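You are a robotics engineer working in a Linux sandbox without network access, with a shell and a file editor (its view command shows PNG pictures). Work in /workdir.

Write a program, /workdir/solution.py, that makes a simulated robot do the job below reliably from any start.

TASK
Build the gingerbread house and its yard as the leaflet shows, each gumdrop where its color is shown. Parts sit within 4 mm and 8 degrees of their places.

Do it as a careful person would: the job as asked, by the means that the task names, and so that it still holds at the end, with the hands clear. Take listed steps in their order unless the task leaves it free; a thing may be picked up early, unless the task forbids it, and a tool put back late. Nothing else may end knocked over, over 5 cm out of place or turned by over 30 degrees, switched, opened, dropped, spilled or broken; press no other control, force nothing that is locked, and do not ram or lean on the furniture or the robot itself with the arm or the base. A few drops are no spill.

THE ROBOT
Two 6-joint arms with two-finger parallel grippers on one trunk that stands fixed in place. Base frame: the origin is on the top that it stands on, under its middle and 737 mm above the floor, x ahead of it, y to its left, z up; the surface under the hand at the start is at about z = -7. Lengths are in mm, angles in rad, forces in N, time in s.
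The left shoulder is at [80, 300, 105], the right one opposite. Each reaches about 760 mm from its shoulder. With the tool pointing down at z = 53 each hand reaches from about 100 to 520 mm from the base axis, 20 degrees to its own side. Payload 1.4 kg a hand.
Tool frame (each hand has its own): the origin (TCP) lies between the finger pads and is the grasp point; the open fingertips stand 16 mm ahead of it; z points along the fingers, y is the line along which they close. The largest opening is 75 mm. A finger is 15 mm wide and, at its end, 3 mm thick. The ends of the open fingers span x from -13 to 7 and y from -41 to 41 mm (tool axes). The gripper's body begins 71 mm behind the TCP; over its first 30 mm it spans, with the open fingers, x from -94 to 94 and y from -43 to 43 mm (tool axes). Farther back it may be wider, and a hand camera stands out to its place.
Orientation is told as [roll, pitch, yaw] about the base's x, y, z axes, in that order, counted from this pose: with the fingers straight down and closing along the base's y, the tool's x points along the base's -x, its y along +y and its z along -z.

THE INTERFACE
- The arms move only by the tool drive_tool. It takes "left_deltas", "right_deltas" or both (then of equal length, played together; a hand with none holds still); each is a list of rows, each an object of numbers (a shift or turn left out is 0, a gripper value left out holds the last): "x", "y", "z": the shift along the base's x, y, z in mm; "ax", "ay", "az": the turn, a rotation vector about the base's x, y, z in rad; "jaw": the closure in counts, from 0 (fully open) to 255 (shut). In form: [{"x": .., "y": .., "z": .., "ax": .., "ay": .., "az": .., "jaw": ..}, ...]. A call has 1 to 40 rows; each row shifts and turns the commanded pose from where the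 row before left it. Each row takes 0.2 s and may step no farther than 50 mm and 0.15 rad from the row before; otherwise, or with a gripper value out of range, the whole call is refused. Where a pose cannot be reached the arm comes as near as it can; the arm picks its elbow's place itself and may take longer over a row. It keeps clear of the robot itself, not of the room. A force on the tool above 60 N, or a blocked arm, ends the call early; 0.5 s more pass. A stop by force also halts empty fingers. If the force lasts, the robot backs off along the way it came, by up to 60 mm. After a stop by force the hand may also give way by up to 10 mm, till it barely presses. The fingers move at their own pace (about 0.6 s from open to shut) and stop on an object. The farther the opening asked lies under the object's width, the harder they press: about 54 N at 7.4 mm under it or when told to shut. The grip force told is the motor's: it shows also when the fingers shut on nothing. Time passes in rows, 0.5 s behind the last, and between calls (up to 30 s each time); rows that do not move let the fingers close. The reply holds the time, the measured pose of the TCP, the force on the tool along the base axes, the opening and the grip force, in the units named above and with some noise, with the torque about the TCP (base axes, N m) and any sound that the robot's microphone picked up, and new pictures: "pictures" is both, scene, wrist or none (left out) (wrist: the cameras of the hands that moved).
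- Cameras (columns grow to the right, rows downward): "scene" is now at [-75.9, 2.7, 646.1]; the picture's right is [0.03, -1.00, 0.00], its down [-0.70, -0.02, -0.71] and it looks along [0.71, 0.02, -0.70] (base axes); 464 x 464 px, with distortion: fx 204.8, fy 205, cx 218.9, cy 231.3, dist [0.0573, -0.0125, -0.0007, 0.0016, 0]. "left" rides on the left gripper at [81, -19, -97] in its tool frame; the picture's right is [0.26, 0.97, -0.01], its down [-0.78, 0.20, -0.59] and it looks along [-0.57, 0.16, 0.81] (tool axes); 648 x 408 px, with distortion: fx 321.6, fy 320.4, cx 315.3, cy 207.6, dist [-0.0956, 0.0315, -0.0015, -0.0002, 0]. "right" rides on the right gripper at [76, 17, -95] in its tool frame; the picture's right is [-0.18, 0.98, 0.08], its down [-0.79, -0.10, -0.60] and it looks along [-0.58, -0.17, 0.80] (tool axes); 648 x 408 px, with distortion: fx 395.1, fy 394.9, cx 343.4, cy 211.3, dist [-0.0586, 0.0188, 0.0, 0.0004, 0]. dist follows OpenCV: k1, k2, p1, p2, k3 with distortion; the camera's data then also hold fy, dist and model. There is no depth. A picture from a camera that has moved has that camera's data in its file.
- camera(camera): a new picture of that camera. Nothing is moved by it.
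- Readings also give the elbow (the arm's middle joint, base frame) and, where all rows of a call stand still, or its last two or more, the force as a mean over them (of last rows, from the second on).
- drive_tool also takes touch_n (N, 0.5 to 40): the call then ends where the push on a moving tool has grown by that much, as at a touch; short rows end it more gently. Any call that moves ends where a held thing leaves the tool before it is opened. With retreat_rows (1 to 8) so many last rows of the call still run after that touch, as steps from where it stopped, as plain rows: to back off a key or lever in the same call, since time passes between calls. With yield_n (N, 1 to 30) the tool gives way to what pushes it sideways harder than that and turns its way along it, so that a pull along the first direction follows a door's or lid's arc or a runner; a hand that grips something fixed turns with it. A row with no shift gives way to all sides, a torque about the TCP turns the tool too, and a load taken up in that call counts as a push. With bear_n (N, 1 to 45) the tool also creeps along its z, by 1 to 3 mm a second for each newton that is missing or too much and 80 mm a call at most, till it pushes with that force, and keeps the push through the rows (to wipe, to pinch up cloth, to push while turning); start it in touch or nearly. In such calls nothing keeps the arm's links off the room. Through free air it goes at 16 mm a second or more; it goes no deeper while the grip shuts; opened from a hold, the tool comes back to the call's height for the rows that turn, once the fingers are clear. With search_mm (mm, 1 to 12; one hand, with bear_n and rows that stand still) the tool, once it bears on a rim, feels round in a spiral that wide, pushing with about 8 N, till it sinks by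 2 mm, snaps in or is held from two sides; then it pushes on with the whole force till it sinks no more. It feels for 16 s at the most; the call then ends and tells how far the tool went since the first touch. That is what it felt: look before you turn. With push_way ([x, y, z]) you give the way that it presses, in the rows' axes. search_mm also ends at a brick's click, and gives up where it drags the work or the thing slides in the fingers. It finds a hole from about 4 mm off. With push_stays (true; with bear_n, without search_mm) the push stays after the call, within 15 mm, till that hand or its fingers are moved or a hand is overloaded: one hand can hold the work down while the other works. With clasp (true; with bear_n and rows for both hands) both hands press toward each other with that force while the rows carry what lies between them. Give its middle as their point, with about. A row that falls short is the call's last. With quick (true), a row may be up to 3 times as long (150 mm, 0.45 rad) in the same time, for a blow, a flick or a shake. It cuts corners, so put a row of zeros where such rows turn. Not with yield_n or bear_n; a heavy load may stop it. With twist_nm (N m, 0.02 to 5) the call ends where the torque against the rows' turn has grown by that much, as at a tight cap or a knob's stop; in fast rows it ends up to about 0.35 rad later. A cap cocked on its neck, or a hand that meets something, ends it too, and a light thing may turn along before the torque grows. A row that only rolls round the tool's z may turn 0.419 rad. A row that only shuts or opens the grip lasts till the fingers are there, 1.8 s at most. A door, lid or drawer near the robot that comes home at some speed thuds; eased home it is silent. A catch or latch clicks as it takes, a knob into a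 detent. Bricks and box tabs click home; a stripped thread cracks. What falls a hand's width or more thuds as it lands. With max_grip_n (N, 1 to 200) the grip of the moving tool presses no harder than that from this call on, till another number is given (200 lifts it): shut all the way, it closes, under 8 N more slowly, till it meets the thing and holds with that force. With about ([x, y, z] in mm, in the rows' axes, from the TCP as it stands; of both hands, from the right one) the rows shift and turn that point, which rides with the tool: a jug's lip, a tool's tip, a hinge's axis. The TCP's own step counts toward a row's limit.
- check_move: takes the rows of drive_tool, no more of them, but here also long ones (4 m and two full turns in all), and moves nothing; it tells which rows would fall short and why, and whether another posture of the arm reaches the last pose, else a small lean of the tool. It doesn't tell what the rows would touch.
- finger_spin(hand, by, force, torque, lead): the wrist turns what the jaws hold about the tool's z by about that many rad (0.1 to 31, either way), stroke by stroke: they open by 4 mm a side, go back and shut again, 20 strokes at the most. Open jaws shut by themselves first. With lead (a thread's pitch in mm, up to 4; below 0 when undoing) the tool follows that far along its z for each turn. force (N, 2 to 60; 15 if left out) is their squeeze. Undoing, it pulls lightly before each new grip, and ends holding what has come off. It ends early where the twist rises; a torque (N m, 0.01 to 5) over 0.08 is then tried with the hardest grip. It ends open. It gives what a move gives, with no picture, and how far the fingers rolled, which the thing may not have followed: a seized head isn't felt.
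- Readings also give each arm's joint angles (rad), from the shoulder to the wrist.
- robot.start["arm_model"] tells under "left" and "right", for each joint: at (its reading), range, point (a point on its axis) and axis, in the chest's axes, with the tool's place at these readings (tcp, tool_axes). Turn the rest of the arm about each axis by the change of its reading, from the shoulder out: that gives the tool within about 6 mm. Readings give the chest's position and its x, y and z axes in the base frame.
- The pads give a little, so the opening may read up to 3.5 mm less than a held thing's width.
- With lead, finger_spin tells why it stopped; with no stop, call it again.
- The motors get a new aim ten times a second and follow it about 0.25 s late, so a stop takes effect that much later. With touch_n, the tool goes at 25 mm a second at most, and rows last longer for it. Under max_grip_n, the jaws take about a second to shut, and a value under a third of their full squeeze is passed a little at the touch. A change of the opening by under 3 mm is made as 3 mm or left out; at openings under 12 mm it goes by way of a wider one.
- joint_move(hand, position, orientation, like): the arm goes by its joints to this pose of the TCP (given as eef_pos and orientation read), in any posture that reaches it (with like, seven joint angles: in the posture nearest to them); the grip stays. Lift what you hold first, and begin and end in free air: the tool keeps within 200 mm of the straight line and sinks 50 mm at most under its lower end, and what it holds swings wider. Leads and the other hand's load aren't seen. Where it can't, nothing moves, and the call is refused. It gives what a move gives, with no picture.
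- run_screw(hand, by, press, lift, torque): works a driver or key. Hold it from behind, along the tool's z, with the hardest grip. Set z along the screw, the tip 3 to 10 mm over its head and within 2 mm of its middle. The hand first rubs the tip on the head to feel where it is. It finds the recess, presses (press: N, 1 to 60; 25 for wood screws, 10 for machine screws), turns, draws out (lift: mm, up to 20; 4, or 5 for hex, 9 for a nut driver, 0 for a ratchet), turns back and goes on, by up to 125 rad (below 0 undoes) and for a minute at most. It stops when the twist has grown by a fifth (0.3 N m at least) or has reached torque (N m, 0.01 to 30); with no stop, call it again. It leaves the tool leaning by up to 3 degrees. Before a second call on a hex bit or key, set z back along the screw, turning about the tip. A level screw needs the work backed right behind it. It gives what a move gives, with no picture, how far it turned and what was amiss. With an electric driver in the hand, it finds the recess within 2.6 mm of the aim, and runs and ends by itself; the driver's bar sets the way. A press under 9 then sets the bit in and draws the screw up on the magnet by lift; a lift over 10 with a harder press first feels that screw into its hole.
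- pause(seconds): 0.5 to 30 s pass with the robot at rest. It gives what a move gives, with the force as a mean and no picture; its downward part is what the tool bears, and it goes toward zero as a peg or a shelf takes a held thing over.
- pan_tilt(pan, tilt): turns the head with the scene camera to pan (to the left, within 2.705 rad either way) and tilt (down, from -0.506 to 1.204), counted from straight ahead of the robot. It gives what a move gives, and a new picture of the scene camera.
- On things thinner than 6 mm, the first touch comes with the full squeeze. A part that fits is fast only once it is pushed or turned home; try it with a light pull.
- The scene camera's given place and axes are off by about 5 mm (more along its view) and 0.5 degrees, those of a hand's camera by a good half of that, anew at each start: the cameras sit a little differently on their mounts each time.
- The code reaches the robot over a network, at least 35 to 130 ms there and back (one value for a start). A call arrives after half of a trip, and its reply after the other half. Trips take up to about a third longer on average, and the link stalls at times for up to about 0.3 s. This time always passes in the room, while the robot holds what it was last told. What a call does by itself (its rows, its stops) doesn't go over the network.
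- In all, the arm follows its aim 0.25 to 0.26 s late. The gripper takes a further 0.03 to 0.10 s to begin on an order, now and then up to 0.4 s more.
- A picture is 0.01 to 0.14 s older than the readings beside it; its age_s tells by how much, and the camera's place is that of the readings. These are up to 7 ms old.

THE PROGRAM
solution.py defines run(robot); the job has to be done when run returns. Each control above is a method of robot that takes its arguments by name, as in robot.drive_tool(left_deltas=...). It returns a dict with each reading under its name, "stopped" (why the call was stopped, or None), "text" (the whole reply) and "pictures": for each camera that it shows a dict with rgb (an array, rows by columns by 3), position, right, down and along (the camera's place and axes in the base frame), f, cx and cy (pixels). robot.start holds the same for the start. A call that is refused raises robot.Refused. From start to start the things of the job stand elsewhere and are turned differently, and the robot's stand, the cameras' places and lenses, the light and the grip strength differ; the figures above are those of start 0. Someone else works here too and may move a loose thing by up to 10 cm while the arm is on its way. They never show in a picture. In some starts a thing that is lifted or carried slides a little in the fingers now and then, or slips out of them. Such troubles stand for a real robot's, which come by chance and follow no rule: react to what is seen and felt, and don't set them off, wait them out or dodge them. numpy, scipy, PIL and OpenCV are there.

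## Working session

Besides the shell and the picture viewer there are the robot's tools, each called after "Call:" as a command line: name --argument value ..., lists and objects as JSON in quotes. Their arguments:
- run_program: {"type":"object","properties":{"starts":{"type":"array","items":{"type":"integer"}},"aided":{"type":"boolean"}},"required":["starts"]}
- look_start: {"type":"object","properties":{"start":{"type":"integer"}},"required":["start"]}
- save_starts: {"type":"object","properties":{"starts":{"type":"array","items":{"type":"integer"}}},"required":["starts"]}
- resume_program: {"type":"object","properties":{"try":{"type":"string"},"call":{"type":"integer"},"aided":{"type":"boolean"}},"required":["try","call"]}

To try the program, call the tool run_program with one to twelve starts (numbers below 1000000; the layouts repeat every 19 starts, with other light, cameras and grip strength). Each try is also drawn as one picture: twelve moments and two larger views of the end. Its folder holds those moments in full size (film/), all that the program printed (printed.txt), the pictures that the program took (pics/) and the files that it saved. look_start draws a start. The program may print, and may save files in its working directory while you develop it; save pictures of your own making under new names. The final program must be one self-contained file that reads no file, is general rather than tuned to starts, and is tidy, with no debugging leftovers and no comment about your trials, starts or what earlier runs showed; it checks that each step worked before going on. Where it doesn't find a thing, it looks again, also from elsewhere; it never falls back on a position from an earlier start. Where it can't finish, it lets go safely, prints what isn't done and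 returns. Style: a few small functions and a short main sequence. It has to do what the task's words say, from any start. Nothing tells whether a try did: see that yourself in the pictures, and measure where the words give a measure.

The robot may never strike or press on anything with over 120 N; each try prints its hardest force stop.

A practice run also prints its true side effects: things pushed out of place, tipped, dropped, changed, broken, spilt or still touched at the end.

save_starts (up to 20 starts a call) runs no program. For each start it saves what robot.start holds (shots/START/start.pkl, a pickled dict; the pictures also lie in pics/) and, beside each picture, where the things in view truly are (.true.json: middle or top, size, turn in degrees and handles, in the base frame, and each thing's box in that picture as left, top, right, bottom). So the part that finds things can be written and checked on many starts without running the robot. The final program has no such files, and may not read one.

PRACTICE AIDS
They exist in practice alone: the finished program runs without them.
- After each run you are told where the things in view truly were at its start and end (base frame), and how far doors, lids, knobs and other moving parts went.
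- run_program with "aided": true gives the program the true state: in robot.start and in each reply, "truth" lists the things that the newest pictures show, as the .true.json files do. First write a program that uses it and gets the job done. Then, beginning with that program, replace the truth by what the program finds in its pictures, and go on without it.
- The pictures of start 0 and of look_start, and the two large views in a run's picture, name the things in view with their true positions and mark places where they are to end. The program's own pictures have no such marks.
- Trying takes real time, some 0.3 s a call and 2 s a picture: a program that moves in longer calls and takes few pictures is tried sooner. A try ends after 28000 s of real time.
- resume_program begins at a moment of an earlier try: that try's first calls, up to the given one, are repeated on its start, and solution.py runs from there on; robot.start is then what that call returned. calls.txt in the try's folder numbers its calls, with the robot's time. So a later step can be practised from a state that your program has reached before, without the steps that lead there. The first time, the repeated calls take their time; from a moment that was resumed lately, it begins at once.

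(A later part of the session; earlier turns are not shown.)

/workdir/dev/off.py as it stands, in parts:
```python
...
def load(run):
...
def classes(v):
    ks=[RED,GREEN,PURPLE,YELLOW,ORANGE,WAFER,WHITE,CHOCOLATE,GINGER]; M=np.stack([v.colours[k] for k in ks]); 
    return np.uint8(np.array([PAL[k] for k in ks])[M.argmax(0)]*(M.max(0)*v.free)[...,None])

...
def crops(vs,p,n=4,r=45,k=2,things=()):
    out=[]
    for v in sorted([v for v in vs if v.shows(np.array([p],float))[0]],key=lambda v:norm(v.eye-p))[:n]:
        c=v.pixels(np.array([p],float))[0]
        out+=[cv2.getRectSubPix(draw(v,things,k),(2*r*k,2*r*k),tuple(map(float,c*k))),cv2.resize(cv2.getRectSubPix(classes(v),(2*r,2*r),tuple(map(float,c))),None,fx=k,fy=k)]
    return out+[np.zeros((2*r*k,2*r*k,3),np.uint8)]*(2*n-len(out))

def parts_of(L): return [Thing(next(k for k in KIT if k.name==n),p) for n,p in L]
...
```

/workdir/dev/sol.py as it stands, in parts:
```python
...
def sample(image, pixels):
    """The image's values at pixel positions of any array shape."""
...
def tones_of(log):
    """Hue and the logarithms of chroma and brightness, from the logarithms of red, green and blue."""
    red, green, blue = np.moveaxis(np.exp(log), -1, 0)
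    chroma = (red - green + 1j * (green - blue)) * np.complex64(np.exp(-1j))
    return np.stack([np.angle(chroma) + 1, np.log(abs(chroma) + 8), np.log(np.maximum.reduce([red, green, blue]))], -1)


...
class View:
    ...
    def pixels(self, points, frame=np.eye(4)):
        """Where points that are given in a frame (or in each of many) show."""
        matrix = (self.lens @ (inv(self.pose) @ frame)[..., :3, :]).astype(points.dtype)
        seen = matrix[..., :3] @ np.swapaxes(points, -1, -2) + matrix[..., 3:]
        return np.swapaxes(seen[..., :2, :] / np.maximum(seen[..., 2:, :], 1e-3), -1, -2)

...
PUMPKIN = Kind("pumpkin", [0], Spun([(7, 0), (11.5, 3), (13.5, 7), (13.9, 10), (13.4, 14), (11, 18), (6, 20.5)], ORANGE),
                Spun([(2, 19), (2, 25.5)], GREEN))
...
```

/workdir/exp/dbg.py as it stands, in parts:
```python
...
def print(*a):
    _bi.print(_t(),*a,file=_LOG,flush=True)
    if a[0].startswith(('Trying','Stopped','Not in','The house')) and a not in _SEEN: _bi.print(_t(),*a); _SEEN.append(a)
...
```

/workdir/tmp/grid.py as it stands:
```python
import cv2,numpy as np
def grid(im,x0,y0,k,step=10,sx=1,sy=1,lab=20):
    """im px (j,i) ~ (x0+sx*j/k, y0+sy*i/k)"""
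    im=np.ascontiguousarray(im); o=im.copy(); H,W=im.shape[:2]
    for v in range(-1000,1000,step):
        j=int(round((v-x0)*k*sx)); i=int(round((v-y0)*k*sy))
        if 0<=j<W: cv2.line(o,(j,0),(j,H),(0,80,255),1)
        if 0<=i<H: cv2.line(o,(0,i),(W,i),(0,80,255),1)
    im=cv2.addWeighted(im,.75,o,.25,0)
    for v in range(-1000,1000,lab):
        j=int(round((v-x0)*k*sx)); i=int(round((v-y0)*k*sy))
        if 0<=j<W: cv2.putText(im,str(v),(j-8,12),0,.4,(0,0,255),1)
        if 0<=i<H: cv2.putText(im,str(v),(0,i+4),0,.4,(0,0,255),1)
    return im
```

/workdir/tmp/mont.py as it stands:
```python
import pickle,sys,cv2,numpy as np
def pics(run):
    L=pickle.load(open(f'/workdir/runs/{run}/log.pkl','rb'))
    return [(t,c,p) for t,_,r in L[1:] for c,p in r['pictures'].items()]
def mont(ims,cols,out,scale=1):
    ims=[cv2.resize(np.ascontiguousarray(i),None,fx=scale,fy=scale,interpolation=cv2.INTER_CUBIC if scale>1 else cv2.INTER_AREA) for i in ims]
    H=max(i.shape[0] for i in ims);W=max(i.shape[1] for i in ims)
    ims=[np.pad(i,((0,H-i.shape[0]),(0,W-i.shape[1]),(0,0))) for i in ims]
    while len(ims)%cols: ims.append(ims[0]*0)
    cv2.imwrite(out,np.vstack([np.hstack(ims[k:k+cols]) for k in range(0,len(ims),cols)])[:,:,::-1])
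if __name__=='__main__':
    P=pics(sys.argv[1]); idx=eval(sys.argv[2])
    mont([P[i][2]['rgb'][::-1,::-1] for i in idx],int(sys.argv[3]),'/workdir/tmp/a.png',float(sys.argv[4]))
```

```bash
cd /workdir && cat src/20_view.py; cat dev/off.py; cat tmp/t26.py; grep -n -i "chimney" -A3 src/35_kit.py | head -30
```

```text
# ---------------------------------------------------------------- pictures

# The usual tone of each colour, and how far it spreads.
PALETTE = {GINGER: ((0.61, 4.0, 4.35), (0.12, 0.32, 0.6)), WHITE: ((0.4, 2.9, 6.3), (2.3, 0.35, 0.55)),
           RED: ((0.1, 4.8, 4.35), (0.17, 0.45, 0.5)), YELLOW: ((1.36, 4.9, 4.5), (0.08, 0.38, 0.55)),
           GREEN: ((2.2, 4.6, 3.85), (0.26, 0.5, 0.65)), PURPLE: ((-0.87, 4.15, 4.2), (0.25, 0.45, 0.65)),
           ORANGE: ((0.64, 5.05, 5.0), (0.11, 0.37, 0.75)), CHOCOLATE: ((0.64, 3.65, 4.0), (0.14, 0.28, 0.3)),
           WAFER: ((1.02, 4.5, 4.15), (0.07, 0.2, 0.6))}


def ramp(values, zero, one):
    return ((values - zero) / (one - zero)).clip(0, 1)


def tones_of(log):
    """Hue and the logarithms of chroma and brightness, from the logarithms of red, green and blue."""
    red, green, blue = np.moveaxis(np.exp(log), -1, 0)
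    chroma = (red - green + 1j * (green - blue)) * np.complex64(np.exp(-1j))
    return np.stack([np.angle(chroma) + 1, np.log(abs(chroma) + 8), np.log(np.maximum.reduce([red, green, blue]))], -1)


def likeness(tones, usual, spread):
    return np.exp(5 - (tones - np.float32(usual)) ** 2 @ (0.5 / np.float32(spread) ** 2))


class View:
    """A picture, freed of its lens's distortion, with its camera's pose, which may be off by so many pixels of slack."""

    def __init__(self, picture):
        axes = Rotation.from_matrix(np.transpose([picture["right"], picture["down"], picture["along"]]))
        self.pose = self.reading = pose(picture["position"], axes.as_rotvec())
        self.lens = np.array([[picture["f"], 0, picture["cx"]], [0, picture.get("fy", picture["f"]), picture["cy"]], Z])
        size, distortion = picture["rgb"].shape[1::-1], np.array(picture.get("dist", np.zeros(5)), float)
        source = cv2.initUndistortRectifyMap(self.lens, distortion, None, self.lens, size, cv2.CV_32FC2)[0]
        self.rgb = cv2.remap(picture["rgb"], source, None, cv2.INTER_CUBIC, borderMode=cv2.BORDER_REPLICATE)
        self.log = np.log(cv2.GaussianBlur(np.float32(self.rgb), (0, 0), 0.7) + 10)
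        self.free = np.pad(np.float32(((source > 0) & (source < size)).all(2))[3:-3, 3:-3], 3)
        self.cast, self.backdrop, self.slack = np.zeros(3), None, 1.8

    @cached_property
    def colours(self):
        """For each colour of the kit, how well each pixel matches it, from 0 to 1."""
        tones, (wood, top) = tones_of(self.log - np.float32(self.cast)), self.backdrop
        bare = 1 + likeness(tones, wood, (0.04, 0.11, 0.2)) + likeness(tones, top, (0.4, 0.12, 0.4))
        tones[..., 0] -= 0.4 * (wood[0] - 1)
        found = {colour: 1 - bare / (bare + likeness(tones, *tone)) for colour, tone in PALETTE.items()}
        iced = cv2.morphologyEx(np.maximum(found[GINGER], found[GREEN]), cv2.MORPH_CLOSE, np.ones((7, 7)))
        return {**found, GINGER: np.maximum(found[GINGER], 0.9 * iced * (1 - found[GREEN])),
                PIPING: np.maximum(iced, 0.5 * found[WHITE]),
                WHITE: found[WHITE] * (1 - 0.6 * cv2.blur(found[WHITE], (121, 121)))}

    @cached_property
    def over_table(self):
        rays = grid(*map(np.arange, self.free.shape), [1])[:, [1, 0, 2]] @ inv(self.lens).T @ self.pose[:3, :3].T
        met = self.eye + rays * ((self.eye[2] - TABLE_Z) / (-rays[:, 2:]).clip(1e-3))
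        leaflet = (met[:, 0] > 205) & (abs(met[:, 1]) < 230)
        return np.float32((abs(met[:, :2]) < (300, 600)).all(1) & ~leaflet).reshape(self.free.shape)

    @property
    def eye(self):
        return self.pose[:3, 3]

    def pixels(self, points, frame=np.eye(4)):
        """Where points that are given in a frame (or in each of many) show."""
        matrix = (self.lens @ (inv(self.pose) @ frame)[..., :3, :]).astype(points.dtype)
        seen = matrix[..., :3] @ np.swapaxes(points, -1, -2) + matrix[..., 3:]
        return np.swapaxes(seen[..., :2, :] / np.maximum(seen[..., 2:, :], 1e-3), -1, -2)

    def slopes(self, points, pivot):
        """How the points' pixels move with each of the six small motions of the pivot frame."""
        steps = np.diag([1e-2] * 3 + [1e-4] * 3)
        moved = self.pixels(points, pivot @ pose(steps[:, :3], steps[:, 3:]) @ inv(pivot))
        return np.moveaxis(moved - self.pixels(points), 0, -1) / steps.diagonal()

    def cover(self, corners):
        """Mark the picture as hidden behind a convex body."""
        corners = corners[(corners - self.eye) @ self.pose[:3, 2] > 8]
        if len(corners):
            outline = cv2.convexHull(np.int32(self.pixels(corners).round()))
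            cv2.fillConvexPoly(self.free, outline, 0)
            cv2.polylines(self.free, [outline], True, 0, 7)

    def unexplained(self, things):
        """The mask of the pixels that look at the work area and show neither a hand nor one of the things."""
        mask = self.free * self.over_table
        for thing in things:
            depth = (thing.middle - self.eye) @ self.pose[:3, 2]
            columns, rows = np.int32(self.pixels(thing.shape.skin[:, :3], thing.pose).clip(0, np.subtract(mask.shape[::-1], 1))).T
            dots, size = np.zeros(mask.shape, np.uint8), int(2 * self.lens[0, 0] / max(depth, 60)) * 2 + 1
            dots[rows, columns] = self.free[rows, columns]
            mask[cv2.dilate(dots, np.ones((size, size))) > 0] = 0
        return mask

    def shows(self, points, things=()):
        """Whether each point is in the picture, and hidden neither by a hand nor by one of the things."""
        shown = sample(self.free, self.pixels(points)) > 0.99
        for thing in things:
            shown[shown] = ~thing.hides(points[shown], self.eye)
        return shown


import sys,pickle,time
sys.path[:0]=['/workdir/dev','/workdir/tmp']
import sol
from sol import *
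from mont import mont
np.set_printoptions(precision=2,suppress=True,linewidth=200)
def offarms(start):
    st=pickle.load(open(f'/workdir/shots/{start}/start.pkl','rb')) if isinstance(start,int) else start
    r=SimpleNamespace(start=st); cp=find_cake(View(st['pictures']['scene']))
    return [Arm(r,s,cp) for s in ('left','right')]
def load(run):
    D=pickle.load(open(f'/workdir/runs/{run}/shots.pkl','rb')); S,st,cal=D[:3]
    B=Bench(SimpleNamespace(start=st))
    for a,(sh,own,sg) in zip(B.arms,cal):
        a.adopt(sh,own); a.sightings=sg; a.reply=dict(a.reply)
    if len(D)>3:
        B.parts=parts_of(D[4])
    B.D=D; B.fixtures += B.arms[0].stand()+B.arms[1].stand()
    def V(i):
        s=S[i]; a=B.arms[s['side']=='right']; o=B.other(a)
        a.robot.camera=lambda camera:{'pictures':{camera:s['picture']}}
        a.reply[a.side+'_opening']=s['opening']; o.reply[o.side+'_opening']=s['oopen']; o.joints=s['ojoints']; o.play=a.play=0
        a.note=lambda r:None; a.joints=s['joints']
        return B.picture(a)
    for a in B.arms: learn_colours(a,[V(i) for i in tagged(S,'cake',a.side)])
    return B,S,V
def tagged(S,tag,side=None): return [i for i,s in enumerate(S) if s['tag']==tag and side in (None,s['side'])]
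from grid import grid as G
def rect(v,F,x0,x1,y0,y1,k,z=0,step=5,lab=10,gam=.7):
    """plane x-y of frame F, y up"""
    xs=np.arange(x0,x1,1/k); ys=np.arange(y1,y0,-1/k)
    P=np.stack(np.broadcast_arrays(xs[None,:],ys[:,None],float(z)),-1)
    px=v.pixels(P.reshape(-1,3),F).reshape(P.shape[:2]+(2,))
    im=cv2.remap(v.rgb,np.float32(px),None,cv2.INTER_CUBIC)
    im=np.uint8(255*(im/255)**gam)
    return G(im,x0,y1,k,step,1,-1,lab) if step else im
UP=np.eye(4)[:,[1,2,0,3]]
NAMES={'gable':GABLE,'wall':WALL,'fence':FENCE,'tree':TREE,'roof':ROOF,'ridge':RIDGE,'chimney':CHIMNEY,'pumpkin':PUMPKIN,'red':GUMDROPS[RED],'yellow':GUMDROPS[YELLOW],'green':GUMDROPS[GREEN],'purple':GUMDROPS[PURPLE]}
def nameof(t): return next(k for k,v in NAMES.items() if v is t.shape)
def truths(S):
    T={}
    for s in S:
        for t in s['truth'] or []: T[(t['name'],tuple(t['centre']))]=t
    return list(T.values())
def draw(v,things,k=1,occl=True,col=(0,255,255)):
    im=cv2.resize(np.uint8(255*(v.rgb/255)**.7),None,fx=k,fy=k,interpolation=cv2.INTER_CUBIC)
    for t in things:
        p=carry(t.pose,t.shape.contour(carry(inv(t.pose),v.eye)[0])[0])
        p=p[v.shows(p,things if occl else [t])]
        px=np.int32((v.pixels(p)+.5)*k); im[px[:,1],px[:,0]]=col
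    return im
def base2world(B):
    a=B.arms[0]; C=inv(pose(a.shared[:3],a.shared[3:6])@a.given_base)
    bs=[inv(x.base@inv(x.shoulder)) for x in B.arms]
    return pose(np.mean([b[:3,3] for b in bs],0),Z*np.mean([np.arctan2(b[1,0],b[0,0]) for b in bs]))
def truething(t,B,dz=0):
    C=base2world(B); k=B.arms[0].per_mm
    name=next(n for n in NAMES if n in t['name'].split()); sh=NAMES[name]
    c=carry(inv(C),[t['centre']])[0]*k+dz*Z; yaw=np.radians(t['yaw'])-twist(C)[5]-(np.pi/2 if name in('gable','wall','fence','tree') else 0)
    return Thing(sh,pose(c,yaw*Z)@turned(X,np.radians(t['tilt']))@pose(-sh.middle))
def truethings(B,S):
    T=[t for t in truths(S) if any(n in t['name'].split() for n in NAMES)]
    dz=WOOD_Z-np.median([truething(t,B).pose[2,3] for t in T if t['size'][1]<7])
    return [truething(t,B,dz) for t in T]
PAL={GINGER:(150,80,20),WHITE:(255,255,255),RED:(255,0,0),YELLOW:(255,255,0),GREEN:(0,255,0),PURPLE:(200,0,255),ORANGE:(255,140,0),CHOCOLATE:(0,80,255),WAFER:(255,150,200)}
def classes(v):
    ks=[RED,GREEN,PURPLE,YELLOW,ORANGE,WAFER,WHITE,CHOCOLATE,GINGER]; M=np.stack([v.colours[k] for k in ks]); 
    return np.uint8(np.array([PAL[k] for k in ks])[M.argmax(0)]*(M.max(0)*v.free)[...,None])

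def tilt(t): return np.degrees(np.arccos(np.clip(t.pose[2,2],-1,1)))
def report(found,T):
    near=lambda t:min([x for x in T if x.shape is t.shape],key=lambda x:norm(x.middle-t.middle),default=t)
    A=np.array([t.middle for t in found]); D=np.array([near(t).middle-t.middle for t in found]); k=norm(D,axis=1)<25
    M=np.c_[np.ones(len(A)),A[:,1]]; D=D-M@np.linalg.lstsq(M[k],D[k],rcond=None)[0]; out=[]
    for t,d in zip(found,norm(D,axis=1)):
        tt=near(t); bad=d>4.5 or abs(tilt(t)-tilt(tt))>10
        out.append(f"{'**' if bad else ''}{nameof(t)} d{d:.0f} q{t.fit.quality:.2f} m{t.match:.2f}"+(f" t{tilt(t):.0f}/{tilt(tt):.0f}" if tilt(t)>3 or tilt(tt)>3 else ''))
    return out
def crops(vs,p,n=4,r=45,k=2,things=()):
    out=[]
    for v in sorted([v for v in vs if v.shows(np.array([p],float))[0]],key=lambda v:norm(v.eye-p))[:n]:
        c=v.pixels(np.array([p],float))[0]
        out+=[cv2.getRectSubPix(draw(v,things,k),(2*r*k,2*r*k),tuple(map(float,c*k))),cv2.resize(cv2.getRectSubPix(classes(v),(2*r,2*r),tuple(map(float,c))),None,fx=k,fy=k)]
    return out+[np.zeros((2*r*k,2*r*k,3),np.uint8)]*(2*n-len(out))

def parts_of(L): return [Thing(next(k for k in KIT if k.name==n),p) for n,p in L]
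def allviews(B,S,V,tags=('survey','inspect')):
    vs=[]
    for i,s in enumerate(S):
        if s['tag'].startswith(tags): vs.append(V(i)); vs[-1].tag=s['tag']; vs[-1].index=i
    return vs
RUNS=[f'015_start{i}' for i in (39,40,42,43)]+[f'016_start{i}' for i in (45,48,49,50,51,52,53,54,56)]
OLD=[f'013_start{i}' for i in (0,22,6,9,36,8)]
def show(run,calls,k=1,r=110,cols=4,name='tmp/a.png'):
    B,S,V=load(run); out=[]
    for i,s in enumerate(S):
        if s['call'] in calls:
            v=V(i); v.pose=s['pose']; T=parts_of([s['found']] if 'found' in s else s['parts'])
            if r and 'found' in s:
                c=v.pixels(T[0].middle[None])[0]; out.append(cv2.getRectSubPix(draw(v,T,k),(3*r*k,2*r*k),tuple(map(float,c*k))))
            else: out.append(cv2.resize(draw(v,T,1),(3*r*k,2*r*k),interpolation=cv2.INTER_AREA) if r else draw(v,T,k))
            cv2.putText(out[-1],str(s['call']),(2,12),0,.45,(255,0,0))
    out+=[out[0]*0]*(-len(out)%min(cols,len(out)))
    cv2.imwrite(name,np.vstack([np.hstack(out[i:i+cols]) for i in range(0,len(out),cols)])[...,::-1])
def trueframe(S):
    """base -> kit frame, from the true places of the placed gables"""
    G=[[t for t in s['truth'] if 'gable' in t['name']] for s in S if s['truth'] and s['tag'].split()[-1] in('roof','ridge','chimney','fence','tree')]
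    c=np.mean([np.mean([t['centre'] for t in g],0) for g in G if len(g)==2],0)
    cake=[t for s in S for t in s['truth'] or [] if 'cake' in t['name']][0]
    W=np.mean([np.diff(sorted([t['centre'] for t in g]),axis=0)[0] for g in G if len(g)==2],0)
    yaw=(np.radians((cake['yaw']+45)%90-45)+np.arctan2(W[1],W[0]))/2; k=sum(sorted(cake['size'])[1:])/(259.9+221.3)
    return lambda p:carry(turned(Z,-yaw),(np.array(p)-c)/k)[0]+(HOUSE_X,0,53.35)
import sys; sys.path[:0]=['dev','tmp']
from off import *
show(sys.argv[1],eval(sys.argv[2]),*map(int,sys.argv[3:]))
57:CHIMNEY = Kind("chimney", (0, 88, 180), Spun([(2.8, 0), (3.65, 2), (3.65, 11.2), (9.35, 11.2), (9.35, 39)], WAFER), Spun([(10.3, 38), (10.3, 41.3)], WHITE))
58:CHIMNEY.skin[CHIMNEY.skin[:, 7] == WHITE, 6] *= 8  # Only its cap tells it from wood in the shade.
59-PUMPKIN = Kind("pumpkin", [0], Spun([(7, 0), (11.5, 3), (13.5, 7), (13.9, 10), (13.4, 14), (11, 18), (6, 20.5)], ORANGE),
60-                Spun([(2, 19), (2, 25.5)], GREEN))
61-GUMDROPS = {colour: Kind(name + " gumdrop", (0, 92), Spun([(8.2, 0), (8, 7), (7.5, 11), (6, 15.5), (3, 18)], colour))
--
63:KIT = [ROOF, ROOF, GABLE, GABLE, WALL, WALL, RIDGE, TREE, TREE, FENCE, FENCE, PUMPKIN, *GUMDROPS.values(), CHIMNEY]
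64-
65-
```

```bash
cd /workdir && cat > tmp/t60.py <<'E'
import sys; sys.path[:0]=['dev','tmp']
from off import *
B,S,V=load('050_start113'); out=[]
print([(a.cast,a.backdrop) for a in B.arms])
for i,s in enumerate(S):
    if s['tag'] in('inspect chimney','inspect pumpkin') and not 1000<s['call']<1200:
        v=V(i); out+=[v.rgb,classes(v)]
        if 'chim' in s['tag']:
            p=np.array([154,-395,14.]); c=v.pixels(p[None])[0]
            print(s['call'],tones_of(sample(v.log,c[None])-v.cast))
out=out[:4]+out[-2:]
cv2.imwrite('tmp/a.png',np.vstack([np.hstack(out[i:i+2]) for i in range(0,len(out),2)])[...,::-1])
E
OMP_NUM_THREADS=1 python3 tmp/t60.py; grep -h "INSPECT chimney" runs/04[6-9]*/log.txt runs/050*/log.txt | awk '{print $(NF-1),$NF}' | tr '\n' ';'; echo; grep -h "INSPECT pumpkin" runs/04[6-9]*/log.txt runs/050*/log.txt | awk '{print $(NF-1),$NF}' | tr '\n' ';'
```

```text
[(array([ 0.09,  0.02, -0.11], dtype=float32), [array([1.06, 3.75, 4.81], dtype=float32), array([2.39, 3.3 , 5.13], dtype=float32)]), (array([ 0.08,  0.01, -0.09], dtype=float32), [array([1.13, 3.71, 4.52], dtype=float32), array([2.  , 3.12, 4.54], dtype=float32)])]
513 [[1.19 4.22 4.85]]
516 [[1.06 3.56 3.93]]
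518 [[1.12 4.   4.36]]
520 [[1.17 4.22 4.7 ]]
q0.37 m0.46;q0.44 m0.55;q0.42 m0.43;q0.43 m0.44;q0.40 m0.20;q0.45 m0.33;q0.46 m0.45;q0.59 m0.31;q0.38 m0.34;q0.45 m0.45;q0.45 m0.33;q0.43 m0.44;q0.42 m0.56;q0.48 m0.56;q0.38 m0.46;q0.46 m0.35;q0.55 m0.41;q0.40 m-0.06;q0.37 m-0.07;q0.40 m-0.05;q0.39 m0.09;q0.39 m-0.02;q0.40 m0.06;q0.42 m0.50;q0.43 m0.21;q0.44 m0.45;q0.44 m0.38;q0.47 m0.53;q0.45 m0.38;q0.51 m0.54;
q0.48 m0.55;q0.50 m0.57;q0.42 m0.58;q0.48 m0.50;q0.01 m-0.30;q0.00 m0.00;q0.47 m0.60;q0.48 m0.39;q0.49 m0.66;q0.51 m0.51;q0.46 m0.12;q0.00 m0.00;q0.45 m0.45;q0.46 m0.56;q0.45 m0.52;q0.52 m0.75;q0.45 m0.58;q0.39 m0.48;q0.49 m0.53;q0.53 m0.56;q0.43 m0.41;q0.46 m0.46;q0.39 m-0.16;q0.41 m-0.06;q0.39 m-0.07;q0.47 m0.24;q0.48 m0.65;q0.60 m0.71;q0.51 m0.68;q0.41 m0.01;q0.44 m0.09;
```

View /workdir/tmp/a.png

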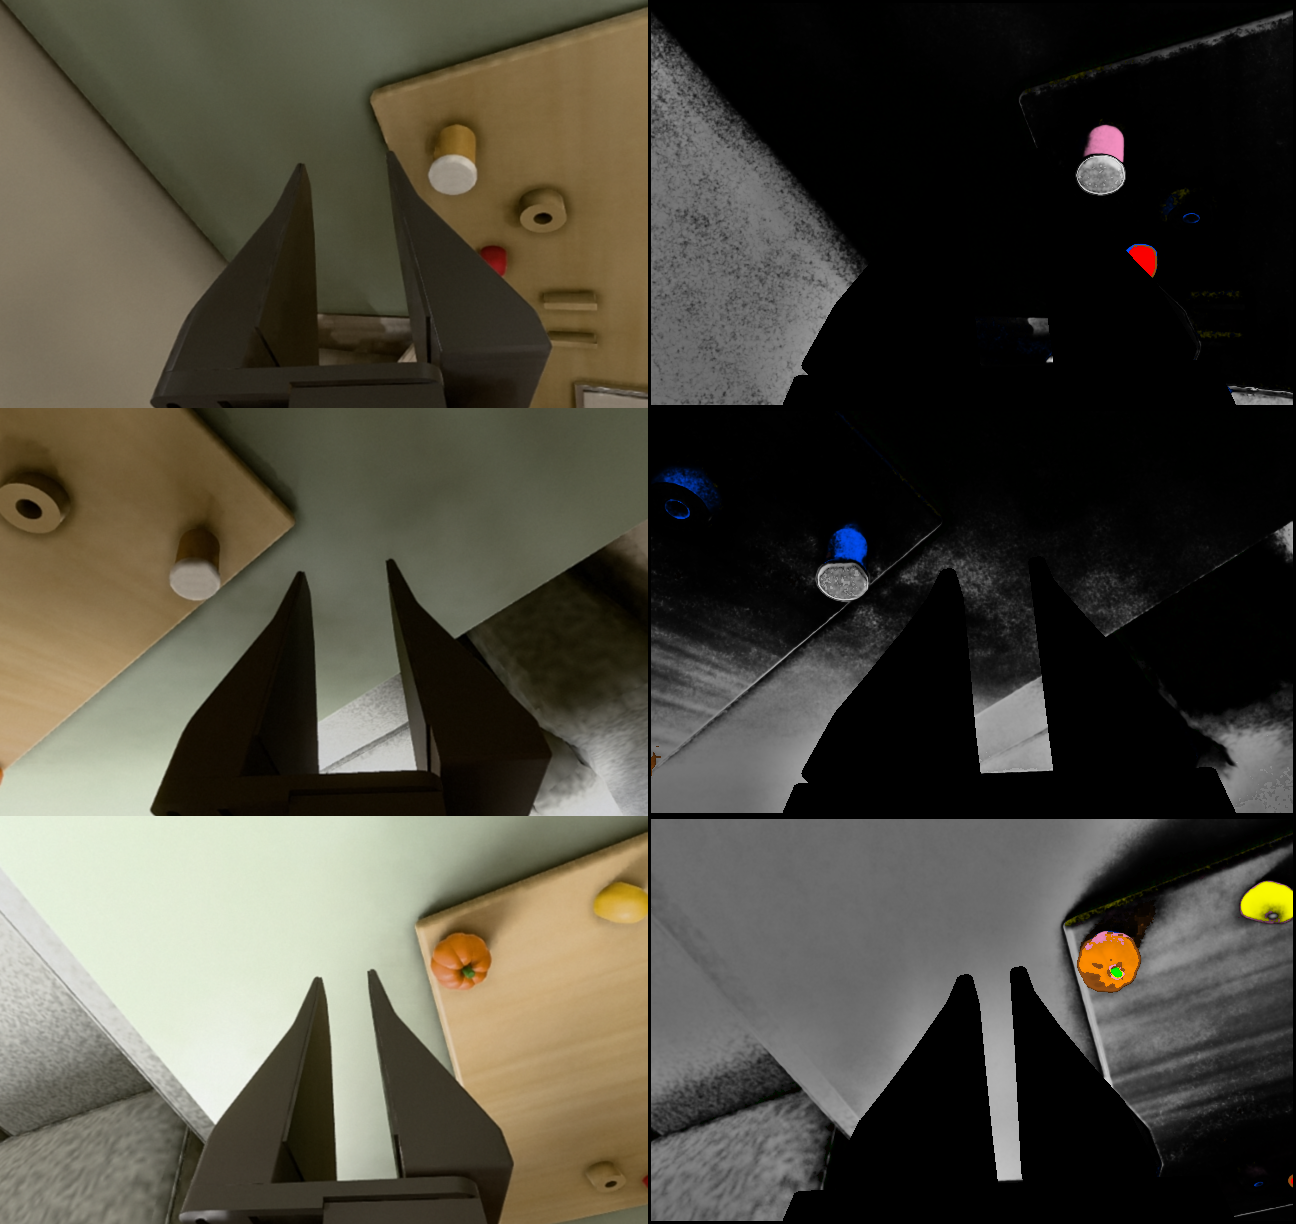

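```bash
cd /workdir && cat src/75_goals.py src/80_handle.py src/90_main.py; grep -n "recognised\|\.likely\|\.sure" src/*.py | cut -c1-150
```

```text
def places(colours):
    """The places to be filled, in the leaflet's order; a place gets its part once that sits there."""
    def at(x, y, z=0.0):
        return pose((x, y, z))

    sides = (1, -1)
    goals = ([(GABLE, at(x, 0)) for x in GABLE_X]
             + [(WALL, at(HOUSE_X, side * 38.85) @ turned(Z, np.pi / 2)) for side in sides[::-1]]
             + [(ROOF, at(HOUSE_X, side * 32.6, 76) @ turned(X, side * np.radians(-42))) for side in sides]
             + [(RIDGE, pose(RIDGE_AT)), (CHIMNEY, at(HOUSE_X, 0, 93.6))]
             + [(kind, at(x, side * y)) for kind, (x, y) in ((FENCE, FENCE_AT), (TREE, TREE_AT)) for side in sides]
             + [(PUMPKIN, at(*PUMPKIN_AT))] + [(GUMDROPS[colour], at(*spot)) for colour, spot in zip(colours, GUMDROPS_AT)])
    return [SimpleNamespace(kind=kind, goal=goal, part=None, done=False, tries=0) for kind, goal in goals]


# ---------------------------------------------------------------- taking and putting

def take(bench, part, leg):
    """Grip a part as the leg tells, and lift it."""
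    arm = leg.arm
    bench.park(bench.other(arm))
    arm.gauge_jaws(leg.opening)
    bench.travel(arm, arm.joints_for(backed_off(arm, part.pose @ leg.hold)))
    arm.settle(backed_off(arm, part.pose @ leg.hold) @ pose(4 * Z), 1.5)
    view = bench.picture(arm)
    view.slack = 0.5
    found = Search(part.shape, [view], bench.others(part)).judge(part.pose, (1.5, 1.5, 0.4, 0.003, 0.003, 0.02))
    if found.merit < 0.22 or norm(found.middle - part.middle) > 5:
        raise Trouble(f"the {part.shape.name} isn't where it was")
    part.pose = found.pose
    try:
        for short, tolerance in ((18, 3), (10, 3), (3, 1.5), (0, 0.7)):
            arm.settle(part.pose @ leg.hold @ pose(-short * Z), tolerance)
        arm.relieve()
        if not arm.squeeze(leg.width, HOLDS[part.shape].force):
            raise Trouble(f"the fingers missed the {part.shape.name}")
        arm.held, arm.grip, arm.width = part, inv(leg.hold), leg.width
        arm.settle(sized(leg.lifts[0], 0.5) @ part.pose @ leg.hold, 8)
    except Trouble:
        let_go(arm, leg.opening)
        raise
    arm.slide_to(leg.lifts[0] @ found.pose @ leg.hold, 6)


def let_go(arm, opening):
    arm.held = None
    arm.set_jaws(opening)
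    arm.slide_to(backed_off(arm, arm.tool), 6)


def close_search(bench, part, watchers):
    """A search for a part in new pictures. The chimney's place is reckoned from the ridge, wherever that lies."""
    views = [located(bench, bench.picture(arm)) for arm in watchers]
    for view, ridge in itertools.product(views, bench.parts):
        if part.shape is CHIMNEY and ridge.shape is RIDGE and norm(ridge.middle - part.middle) < 60:
            seen = fit_edges(RIDGE, ridge.pose, [view], bench.others(ridge), (4, 4, 2.5, 0.01, 0.01, 0.01), ridge.pose)
            if seen.fit.quality > 0.35:
                view.pose, view.slack = pose(RIDGE_AT - seen.pose[:3, 3]) @ view.pose, 0.5
    return Search(part.shape, views, bench.others(part))


def refit_grip(search, tool, frame, flat):
    """The best fit for a held part, which may have slid or turned between the pads."""
    def unpinched(frames):
        return barred(search.shape.distance(carry(inv(frames) @ tool, PADS[:, :3])).min(-1) > 1)

    def demerit(fit):
        change = norm(twist(inv(pads) @ fit.pose @ inv(frame) @ pads) * np.repeat((0.005, 0.6), 3))
        return unpinched(fit.pose) + change - fit.fit.quality - 0.3 * max(fit.match, 0)

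    def fits(starts):
        return [search.judge(start, (3, 1.5, 3, askew, 0.04, askew), pads) for start in starts]

    def slipped(shift, count):
        turns = RANDOM.normal(0, 0.25 * Y, (count, 3)) * RANDOM.integers(2, size=(count, 1))
        return pads @ pose(RANDOM.normal(0, (shift, 0, shift), (count, 3)), turns) @ inv(pads) @ frame

    pads, askew = tool @ pose(9 * Z), 0.002 if flat else 0.03
    frames = np.r_[pads @ pose(np.outer((0, 4, 8), -tool[2, :3] * (1, 0, 1))) @ inv(pads) @ frame, slipped(6, 1500)]
    rated = frames[np.argsort(unpinched(frames) - search.rate(frames, 300)[0])[:4]]
    best = min(fits([*frames[:3], *rated]), key=demerit)
    rivals = fits(slipped(2, 50)) if best.fit.quality < 0.42 else []
    return min([best, *rivals], key=lambda fit: demerit(fit) - 0.04 * (fit is best))


def measure_grip(bench, arm, watchers):
    """Correct the pose of the held part, which gives a little in the grip, if the cameras can make it out."""
    give = inv(arm.grip) @ np.diag([1, np.clip(arm.opening * arm.per_mm / arm.width, 0.92, 1), 1, 1]) @ arm.grip
    found = refit_grip(close_search(bench, arm.held, watchers), arm.tool, arm.held.pose @ give, arm.width < 8)
    if found.likely or found.fit.quality > 0.28:
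        arm.held.pose = found.pose @ inv(give)
        arm.grip = inv(arm.tool) @ arm.held.pose


def post_watcher(bench, arm, end):
    """Bring the other hand's camera to where it sees the part go to its end; gives the arms that can see it."""
    watcher, part = bench.other(arm), Thing(arm.held.shape, pose(15 * Z) @ end)
    tool = end @ inv(arm.grip)
    postures = np.r_[[arm.joints], arm.joints_for(np.array([tool, backed_off(arm, tool)]))]
    own_way = unit(part.middle - (tool @ arm.mount)[:3, 3])
    dislike = (hiddenness(part, bench.others(arm.held) + [arm.as_thing(joints) for joints in postures[:2]])
               + 2 * (WAYS @ own_way) ** 2 + 2 * abs(WAYS[:, 2] + 0.65))
    for swell in (1.4, 1.9):
        with suppress(Trouble):
            with bench.avoiding([arm.as_thing(joints, swell) for joints in postures]):
                joints = bench.viewpoint(watcher, part.middle, 170 + 1.3 * norm(part.shape.high - part.shape.middle), dislike)
            bench.travel(watcher, joints)
            if "other arm" not in arm.robot.check_move(**{arm.side + "_deltas": arm.rows_for(postures)[0]})["text"]:
                return [arm, watcher]
    bench.park(watcher)
    return [arm]


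def lower(arm, end):
    """Lower the held part to its end, and wiggle a firmly held one where it catches; True if it got there."""
    def height():
        return arm.held.pose[2, 3] - end[2, 3]

    seat, aside = end @ inv(arm.grip), ground(end[:3, 3]) < 0
    wiggles = [1.0, 2.0] if HOLDS[arm.held.shape].force > 5 else []
    for _ in range(40):
        aim = max(height() - 4, -1.5)
        arm.slide_to(pose(aim * Z) @ seat, 3)
        if height() < 0.3 or aim + 1.5 < height() < 2.8 or aside and aim + 2.8 < height() < 7:
            return True
        if height() < aim + 1.5:
            arm.trim(0.2)
        elif height() > aim + 2.8:
            if not wiggles:
                break
            angles = np.linspace(0, 2 * np.pi, 9)
            arm.follow(arm.joints_for(pose(table(wiggles.pop(0) * np.c_[np.cos(angles), np.sin(angles)], aim)) @ seat))
    return False


def least_rise(arm, tool, opening, things, most):
    """The least lift of the tool that lets the fingers move clear of the things, between the grip and an opening."""
    lifts = pose(np.linspace(0 * Z, most * Z, 7))
    joints = arm.joints_for(lifts @ tool)[:, None].repeat(4, 1)
    return lifts[clearance(things, *arm.balls(joints, np.linspace(arm.width - 1, opening, 4)), 3.5).min(1).argmax()]


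def release(bench, arm, opening, watchers):
    """Let go of the held part; True if it is then seen. If it has clung to a finger, it is held again."""
    part = arm.held
    let_go(arm, opening)
    found = close_search(bench, part, watchers).judge(part.pose, SETTLED)
    part.pose = found.pose
    if found.fit.quality < 0.4:
        arm.slide_to(least_rise(arm, pose(-3 * Z) @ arm.tool, opening, [part], 24) @ arm.tool)
        if arm.squeeze(arm.width, HOLDS[part.shape].force):
            arm.held = part
    return found.likely


def put(bench, arm, end, lift, opening):
    """Set the held part down at a pose, under the eyes of both cameras; True if it is then seen there."""
    part, misses = arm.held, 0
    bench.park(bench.other(arm))
    bench.travel(arm, arm.joints_for(lift @ end @ inv(arm.grip)))
    watchers = post_watcher(bench, arm, end)
    for _ in range(12):
        aim = pose(min(misses, 1) * turned(Z, 2.4 * misses)[:3, 0]) @ end
        hover = pose((HOLDS[part.shape].entry + 3) * Z) @ aim
        measure_grip(bench, arm, watchers)
        aligned = norm(step_between(part.pose, hover)[:3]) < 1.5
        arm.settle(hover @ inv(arm.grip))
        if aligned:
            if lower(arm, least_rise(arm, aim @ inv(arm.grip), opening, bench.cake, 3) @ aim):
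                seen = release(bench, arm, opening, watchers)
                if not arm.held:
                    return seen
            arm.settle(hover @ inv(arm.grip))
            misses += 1
    raise Trouble(f"the {part.shape.name} doesn't go into its place")


def set_aside(bench, arm):
    """Set the held part down on a free spot, just as it is held."""
    part = arm.held
    bench.park(bench.other(arm))
    for stage in stages(bench, part) @ grounded(part.shape, part.pose):
        joints, margins = arm.reach(pose(np.outer((4, 30), Z)) @ stage @ inv(arm.grip))
        if margins.min() > 0.1 and bench.gaps(arm, joints).min() > 0:
            bench.travel(arm, joints[1])
            lower(arm, stage)
            return let_go(arm, arm.opening + 10)


# ---------------------------------------------------------------- the job

BEARS = {GABLE: (WALL, ROOF, RIDGE), WALL: (ROOF,), RIDGE: (CHIMNEY,)}


def sits(part, goal):
    """Whether a part is well at its goal, in one of its symmetric turns."""
    off = inv(goal) @ part.pose
    cosines = [off[2, 2]] + [abs(off[0, 0])] * (len(HOLDS[part.shape].symmetries) == 2)
    return norm(carry(off, part.shape.middle) - part.shape.middle) < 3.3 and min(cosines) > np.cos(np.radians(7))


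def spare_part(bench, place, plan):
    """The nearest of the loose parts that fit a place."""
    spare = [part for part in bench.parts if part.shape is place.kind and all(part is not each.part for each in plan)]
    return min(spare, key=lambda each: norm(each.middle - place.goal[:3, 3]), default=None)


def advance(bench, place, part):
    """Take a part one leg toward its place; True once it is seen to sit there."""
    follow_cake(bench, -1 if part and part.middle[1] < 0 else 1)
    if part is None:
        find_parts(bench, NEAR_BOARD, 6)
    elif place.tries % 5 == 0 or not inspect(bench, part):
        look_again(bench, part)
    elif sits(part, place.goal):
        return True
    else:
        leg = plan_move(bench, part, place.goal)
        take(bench, part, leg)
        return put(bench, leg.arm, leg.end, leg.lifts[1], leg.opening) and sits(part, place.goal)
    return False


def clear_hands(bench):
    """Set down what a hand still holds, and take both hands away."""
    for arm in sorted(bench.arms * 3, key=lambda each: not each.held):
        with suppress(Trouble):
            if arm.held:
                set_aside(bench, arm)
            bench.park(arm)


def review(bench, plan):
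    """Look the work over; a part that doesn't sit any more is loose again, unless it bears another one."""
    views, filled = [], [place for place in plan if place.part]
    with suppress(Trouble):
        follow_cake(bench, 1)
    for point in grid([-60], (70, -70), [20]).repeat(2, 0) + np.outer((0, 90, 0, 90), X):
        with suppress(Trouble):
            views.append(located(bench, overview(bench, point, views)))
    for place in filled:
        found = views and Search(place.kind, views, bench.others(place.part)).judge(place.part.pose, SETTLED)
        if not (found and found.likely and sits(found, place.goal)):
            with suppress(Trouble):
                place.done = inspect(bench, place.part) and sits(place.part, place.goal)
        if not place.done and not any(each.kind in BEARS.get(place.kind, ()) for each in filled):
            place.part = None


def build(bench, plan):
    """Fill the places in their order, and look the work over after each mishap and at the end."""
    while place := next((each for each in plan if not each.part), None):
        place.tries += 1
        if place.tries > 16 or any(arm.held for arm in bench.arms):
            raise Trouble(f"the {place.kind.name} doesn't get to its place")
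        part = spare_part(bench, place, plan)
        try:
            place.done = advance(bench, place, part)
        except Trouble as trouble:
            print(f"Trying again: {trouble}.")
            for arm in bench.arms:
                arm.failed.append(arm.meant)
            clear_hands(bench)
            review(bench, plan)
        if place.done:
            place.part = part
            for arm in bench.arms:
                arm.failed.clear()
            if all(each.part for each in plan):
                review(bench, plan)


def run(robot):
    bench, plan = Bench(robot), places(GUMDROPS)
    try:
        survey(bench)
        plan = places(read_leaflet(bench))
        build(bench, plan)
    except (Trouble, robot.Refused) as trouble:
        print(f"Stopped: {trouble}.")
    clear_hands(bench)
    missing = [place.kind.name for place in plan if not place.done]
    print("Not in place: " + ", ".join(missing) + "." if missing else "The house and its yard are built.")
src/45_find.py:132:        thing.sure = quality + 0.2 * thing.match > 0.42 and thing.match > 0.05
src/45_find.py:133:        thing.likely = quality + 0.25 * thing.match > 0.33
src/45_find.py:134:        thing.recognised = thing.likely and (thing.match > 0.05 or quality > 0.45)
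src/65_survey.py:105:    while len(finds) < 3 and not any(thing.sure for thing in finds):
src/65_survey.py:107:    return max(finds, key=lambda thing: (thing.sure, thing.merit))
src/65_survey.py:120:        bench.parts, doubtful = [part for part in bench.parts if part in known or part.sure and part.fit.quality > 0.5], []
src/65_survey.py:124:                if thing.recognised:
src/65_survey.py:126:                if not thing.sure or thing.fit.quality < 0.44 - 0.04 * attempt:
src/65_survey.py:139:    loose = search.judge(best.pose, LOOSE) if best.sure else search.within(*box, loose=True)
src/65_survey.py:159:        if found.recognised:
src/65_survey.py:161:        if found.sure and stayed or not found.likely and count == 1:
src/80_handle.py:75:    if found.likely or found.fit.quality > 0.28:
src/80_handle.py:138:    return found.likely
src/90_main.py:54:        if not (found and found.likely and sits(found, place.goal)):
```

```bash
cd /workdir && grep -l "INSPECT pumpkin.*m-0.16" runs/*/log.txt; for f in runs/04[89]*/log.txt runs/050*/log.txt; do echo $f $(grep -c FOUND $f) $(grep -c Trying $f) $(tail -1 $f); done
```

```text
runs/050_start115/log.txt
runs/048_start100/log.txt 0 0
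runs/048_start101/log.txt 0 0
runs/048_start102/log.txt 1 1 [1049] END pictures 234 cpu 369 time 2342.0
runs/048_start103/log.txt 1 0 [929] END pictures 215 cpu 269 time 2049.2
runs/048_start104/log.txt 0 0
runs/048_start105/log.txt 0 0
runs/048_start106/log.txt 1 0 [1024] END pictures 230 cpu 273 time 2231.9
runs/048_start107/log.txt 2 1 [1032] END pictures 249 cpu 334 time 2355.1
runs/048_start108/log.txt 1 0 [983] END pictures 231 cpu 264 time 2167.7
runs/048_start109/log.txt 0 0
runs/048_start110/log.txt 1 1 [1258] END pictures 265 cpu 507 time 2770.5
runs/048_start53/log.txt 1 3 [1426] END pictures 306 cpu 584 time 3113.6
runs/049_start111/log.txt 1 1 [989] END pictures 236 cpu 213 time 1913.2
runs/049_start112/log.txt 2 0 [1038] END pictures 242 cpu 198 time 1884.7
runs/049_start119/log.txt 2 1 [1152] END pictures 258 cpu 213 time 1992.6
runs/049_start120/log.txt 16 1 [1646] END pictures 492 cpu 465 time 4047.6
runs/049_start123/log.txt 3 12 [1391] END pictures 360 cpu 411 time 2833.2
runs/049_start124/log.txt 1 1 [654] END pictures 149 cpu 133 time 1217.5
runs/049_start128/log.txt 1 0 [975] END pictures 230 cpu 203 time 1862.8
runs/049_start53/log.txt 1 0 [1209] END pictures 277 cpu 358 time 2287.3
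runs/050_start113/log.txt 14 0 [1635] END pictures 477 cpu 339 time 3589.1
runs/050_start114/log.txt 1 1 [1111] END pictures 258 cpu 256 time 2076.4
runs/050_start115/log.txt 4 1 [1112] END pictures 284 cpu 226 time 2248.2
runs/050_start116/log.txt 1 0 [1006] END pictures 250 cpu 176 time 1796.1
runs/050_start118/log.txt 1 0 [977] END pictures 228 cpu 195 time 1815.0
runs/050_start120/log.txt 1 0 [1085] END pictures 254 cpu 285 time 2030.6
runs/050_start124/log.txt 1 1 [1047] END pictures 244 cpu 290 time 1992.4
```

```bash
cd /workdir && grep -n "FOUND\|Trying\|INSPECT pumpkin" runs/050_start115/log.txt runs/049_start112/log.txt | cut -c1-160; cat > tmp/t60.py <<'E'
import sys; sys.path[:0]=['dev','tmp']
from off import *
B,S,V=load('050_start115'); out=[]
print([(a.cast,a.backdrop) for a in B.arms])
for i,s in enumerate(S):
    if s['tag'] in('inspect pumpkin',):
        v=V(i); p=[t for t in parts_of(s['parts']) if t.shape is PUMPKIN][0].middle
        out+=crops([v],p,1,60,2)
        c=v.pixels(p[None]+[[0,0,-4],[6,0,0],[-6,0,0]])
        print(s['call'],tones_of(sample(v.log,c)-v.cast).ravel())
out+=[out[0]*0]*(-len(out)%6)
cv2.imwrite('tmp/a.png',np.vstack([np.hstack(out[i:i+6]) for i in range(0,len(out),6)])[...,::-1])
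E
OMP_NUM_THREADS=1 python3 tmp/t60.py; grep -l PALETTE tmp/*.py dev/*.py exp/*.py | head
```

```text
runs/050_start115/log.txt:1:[98] FOUND 17 pictures 39 chimney [ 177.8 -256.9   13. ]
runs/050_start115/log.txt:106:[574] Trying again: the right arm has no free way.
runs/050_start115/log.txt:159:[730] INSPECT pumpkin [ 122.7 -417.6    4.8] moved 1.3 tilt 0 q0.39 m-0.16
runs/050_start115/log.txt:160:[732] INSPECT pumpkin [ 122.7 -417.7    5.1] moved 1.1 tilt 0 q0.41 m-0.06
runs/050_start115/log.txt:161:[734] INSPECT pumpkin [ 122.9 -417.6    5.4] moved 1.0 tilt 0 q0.39 m-0.07
runs/050_start115/log.txt:162:[768] FOUND 16 pictures 195 chimney [ 29.9   0.5 113.8]
runs/050_start115/log.txt:164:[821] FOUND 16 pictures 214 chimney [ 29.9   0.5 113.8]
runs/050_start115/log.txt:166:[856] FOUND 17 pictures 227 pumpkin [ 122.9 -417.2    5.2]
runs/050_start115/log.txt:168:[863] INSPECT pumpkin [ 122.9 -418.     4.8] moved 0.8 tilt 0 q0.47 m0.24
runs/049_start112/log.txt:1:[98] FOUND 16 pictures 41 pumpkin [  98.1 -342.1    7.4]
runs/049_start112/log.txt:78:[531] FOUND 17 pictures 133 chimney [-144.3 -333.6    1. ]
runs/049_start112/log.txt:131:[777] INSPECT pumpkin [ 166.7 -386.7   16.8] moved 82.4 tilt 0 q0.00 m0.00
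runs/049_start112/log.txt:132:[779] INSPECT pumpkin [  13.6 -318.4    5.5] moved 87.8 tilt 0 q0.45 m0.45
runs/049_start112/log.txt:133:[781] INSPECT pumpkin [  14.1 -318.5    6. ] moved 0.8 tilt 0 q0.46 m0.56
[(array([ 0.13,  0.04, -0.16], dtype=float32), [array([1.12, 3.97, 5.1 ], dtype=float32), array([2.38, 3.34, 4.99], dtype=float32)]), (array([ 0.14,  0.01, -0.15], dtype=float32), [array([1.15, 3.81, 4.65], dtype=float32), array([2.1 , 3.18, 4.54], dtype=float32)])]
727 [-0.55  3.62  5.43 -0.33  3.72  5.41 -0.12  3.87  5.41]
730 [0.9  4.52 4.88 0.9  4.39 4.75 1.7  3.3  3.43]
732 [0.82 4.67 5.05 0.35 4.19 5.36 0.26 4.18 5.38]
734 [0.4  4.35 5.34 1.46 4.29 4.6  0.59 4.55 5.32]
861 [0.9  4.62 5.02 0.92 4.54 4.91 1.86 3.48 3.61]
863 [0.81 4.73 5.19 0.11 4.06 5.41 0.47 4.43 5.39]
tmp/sol_old.py
tmp/solution_038.py
dev/sol.py
```

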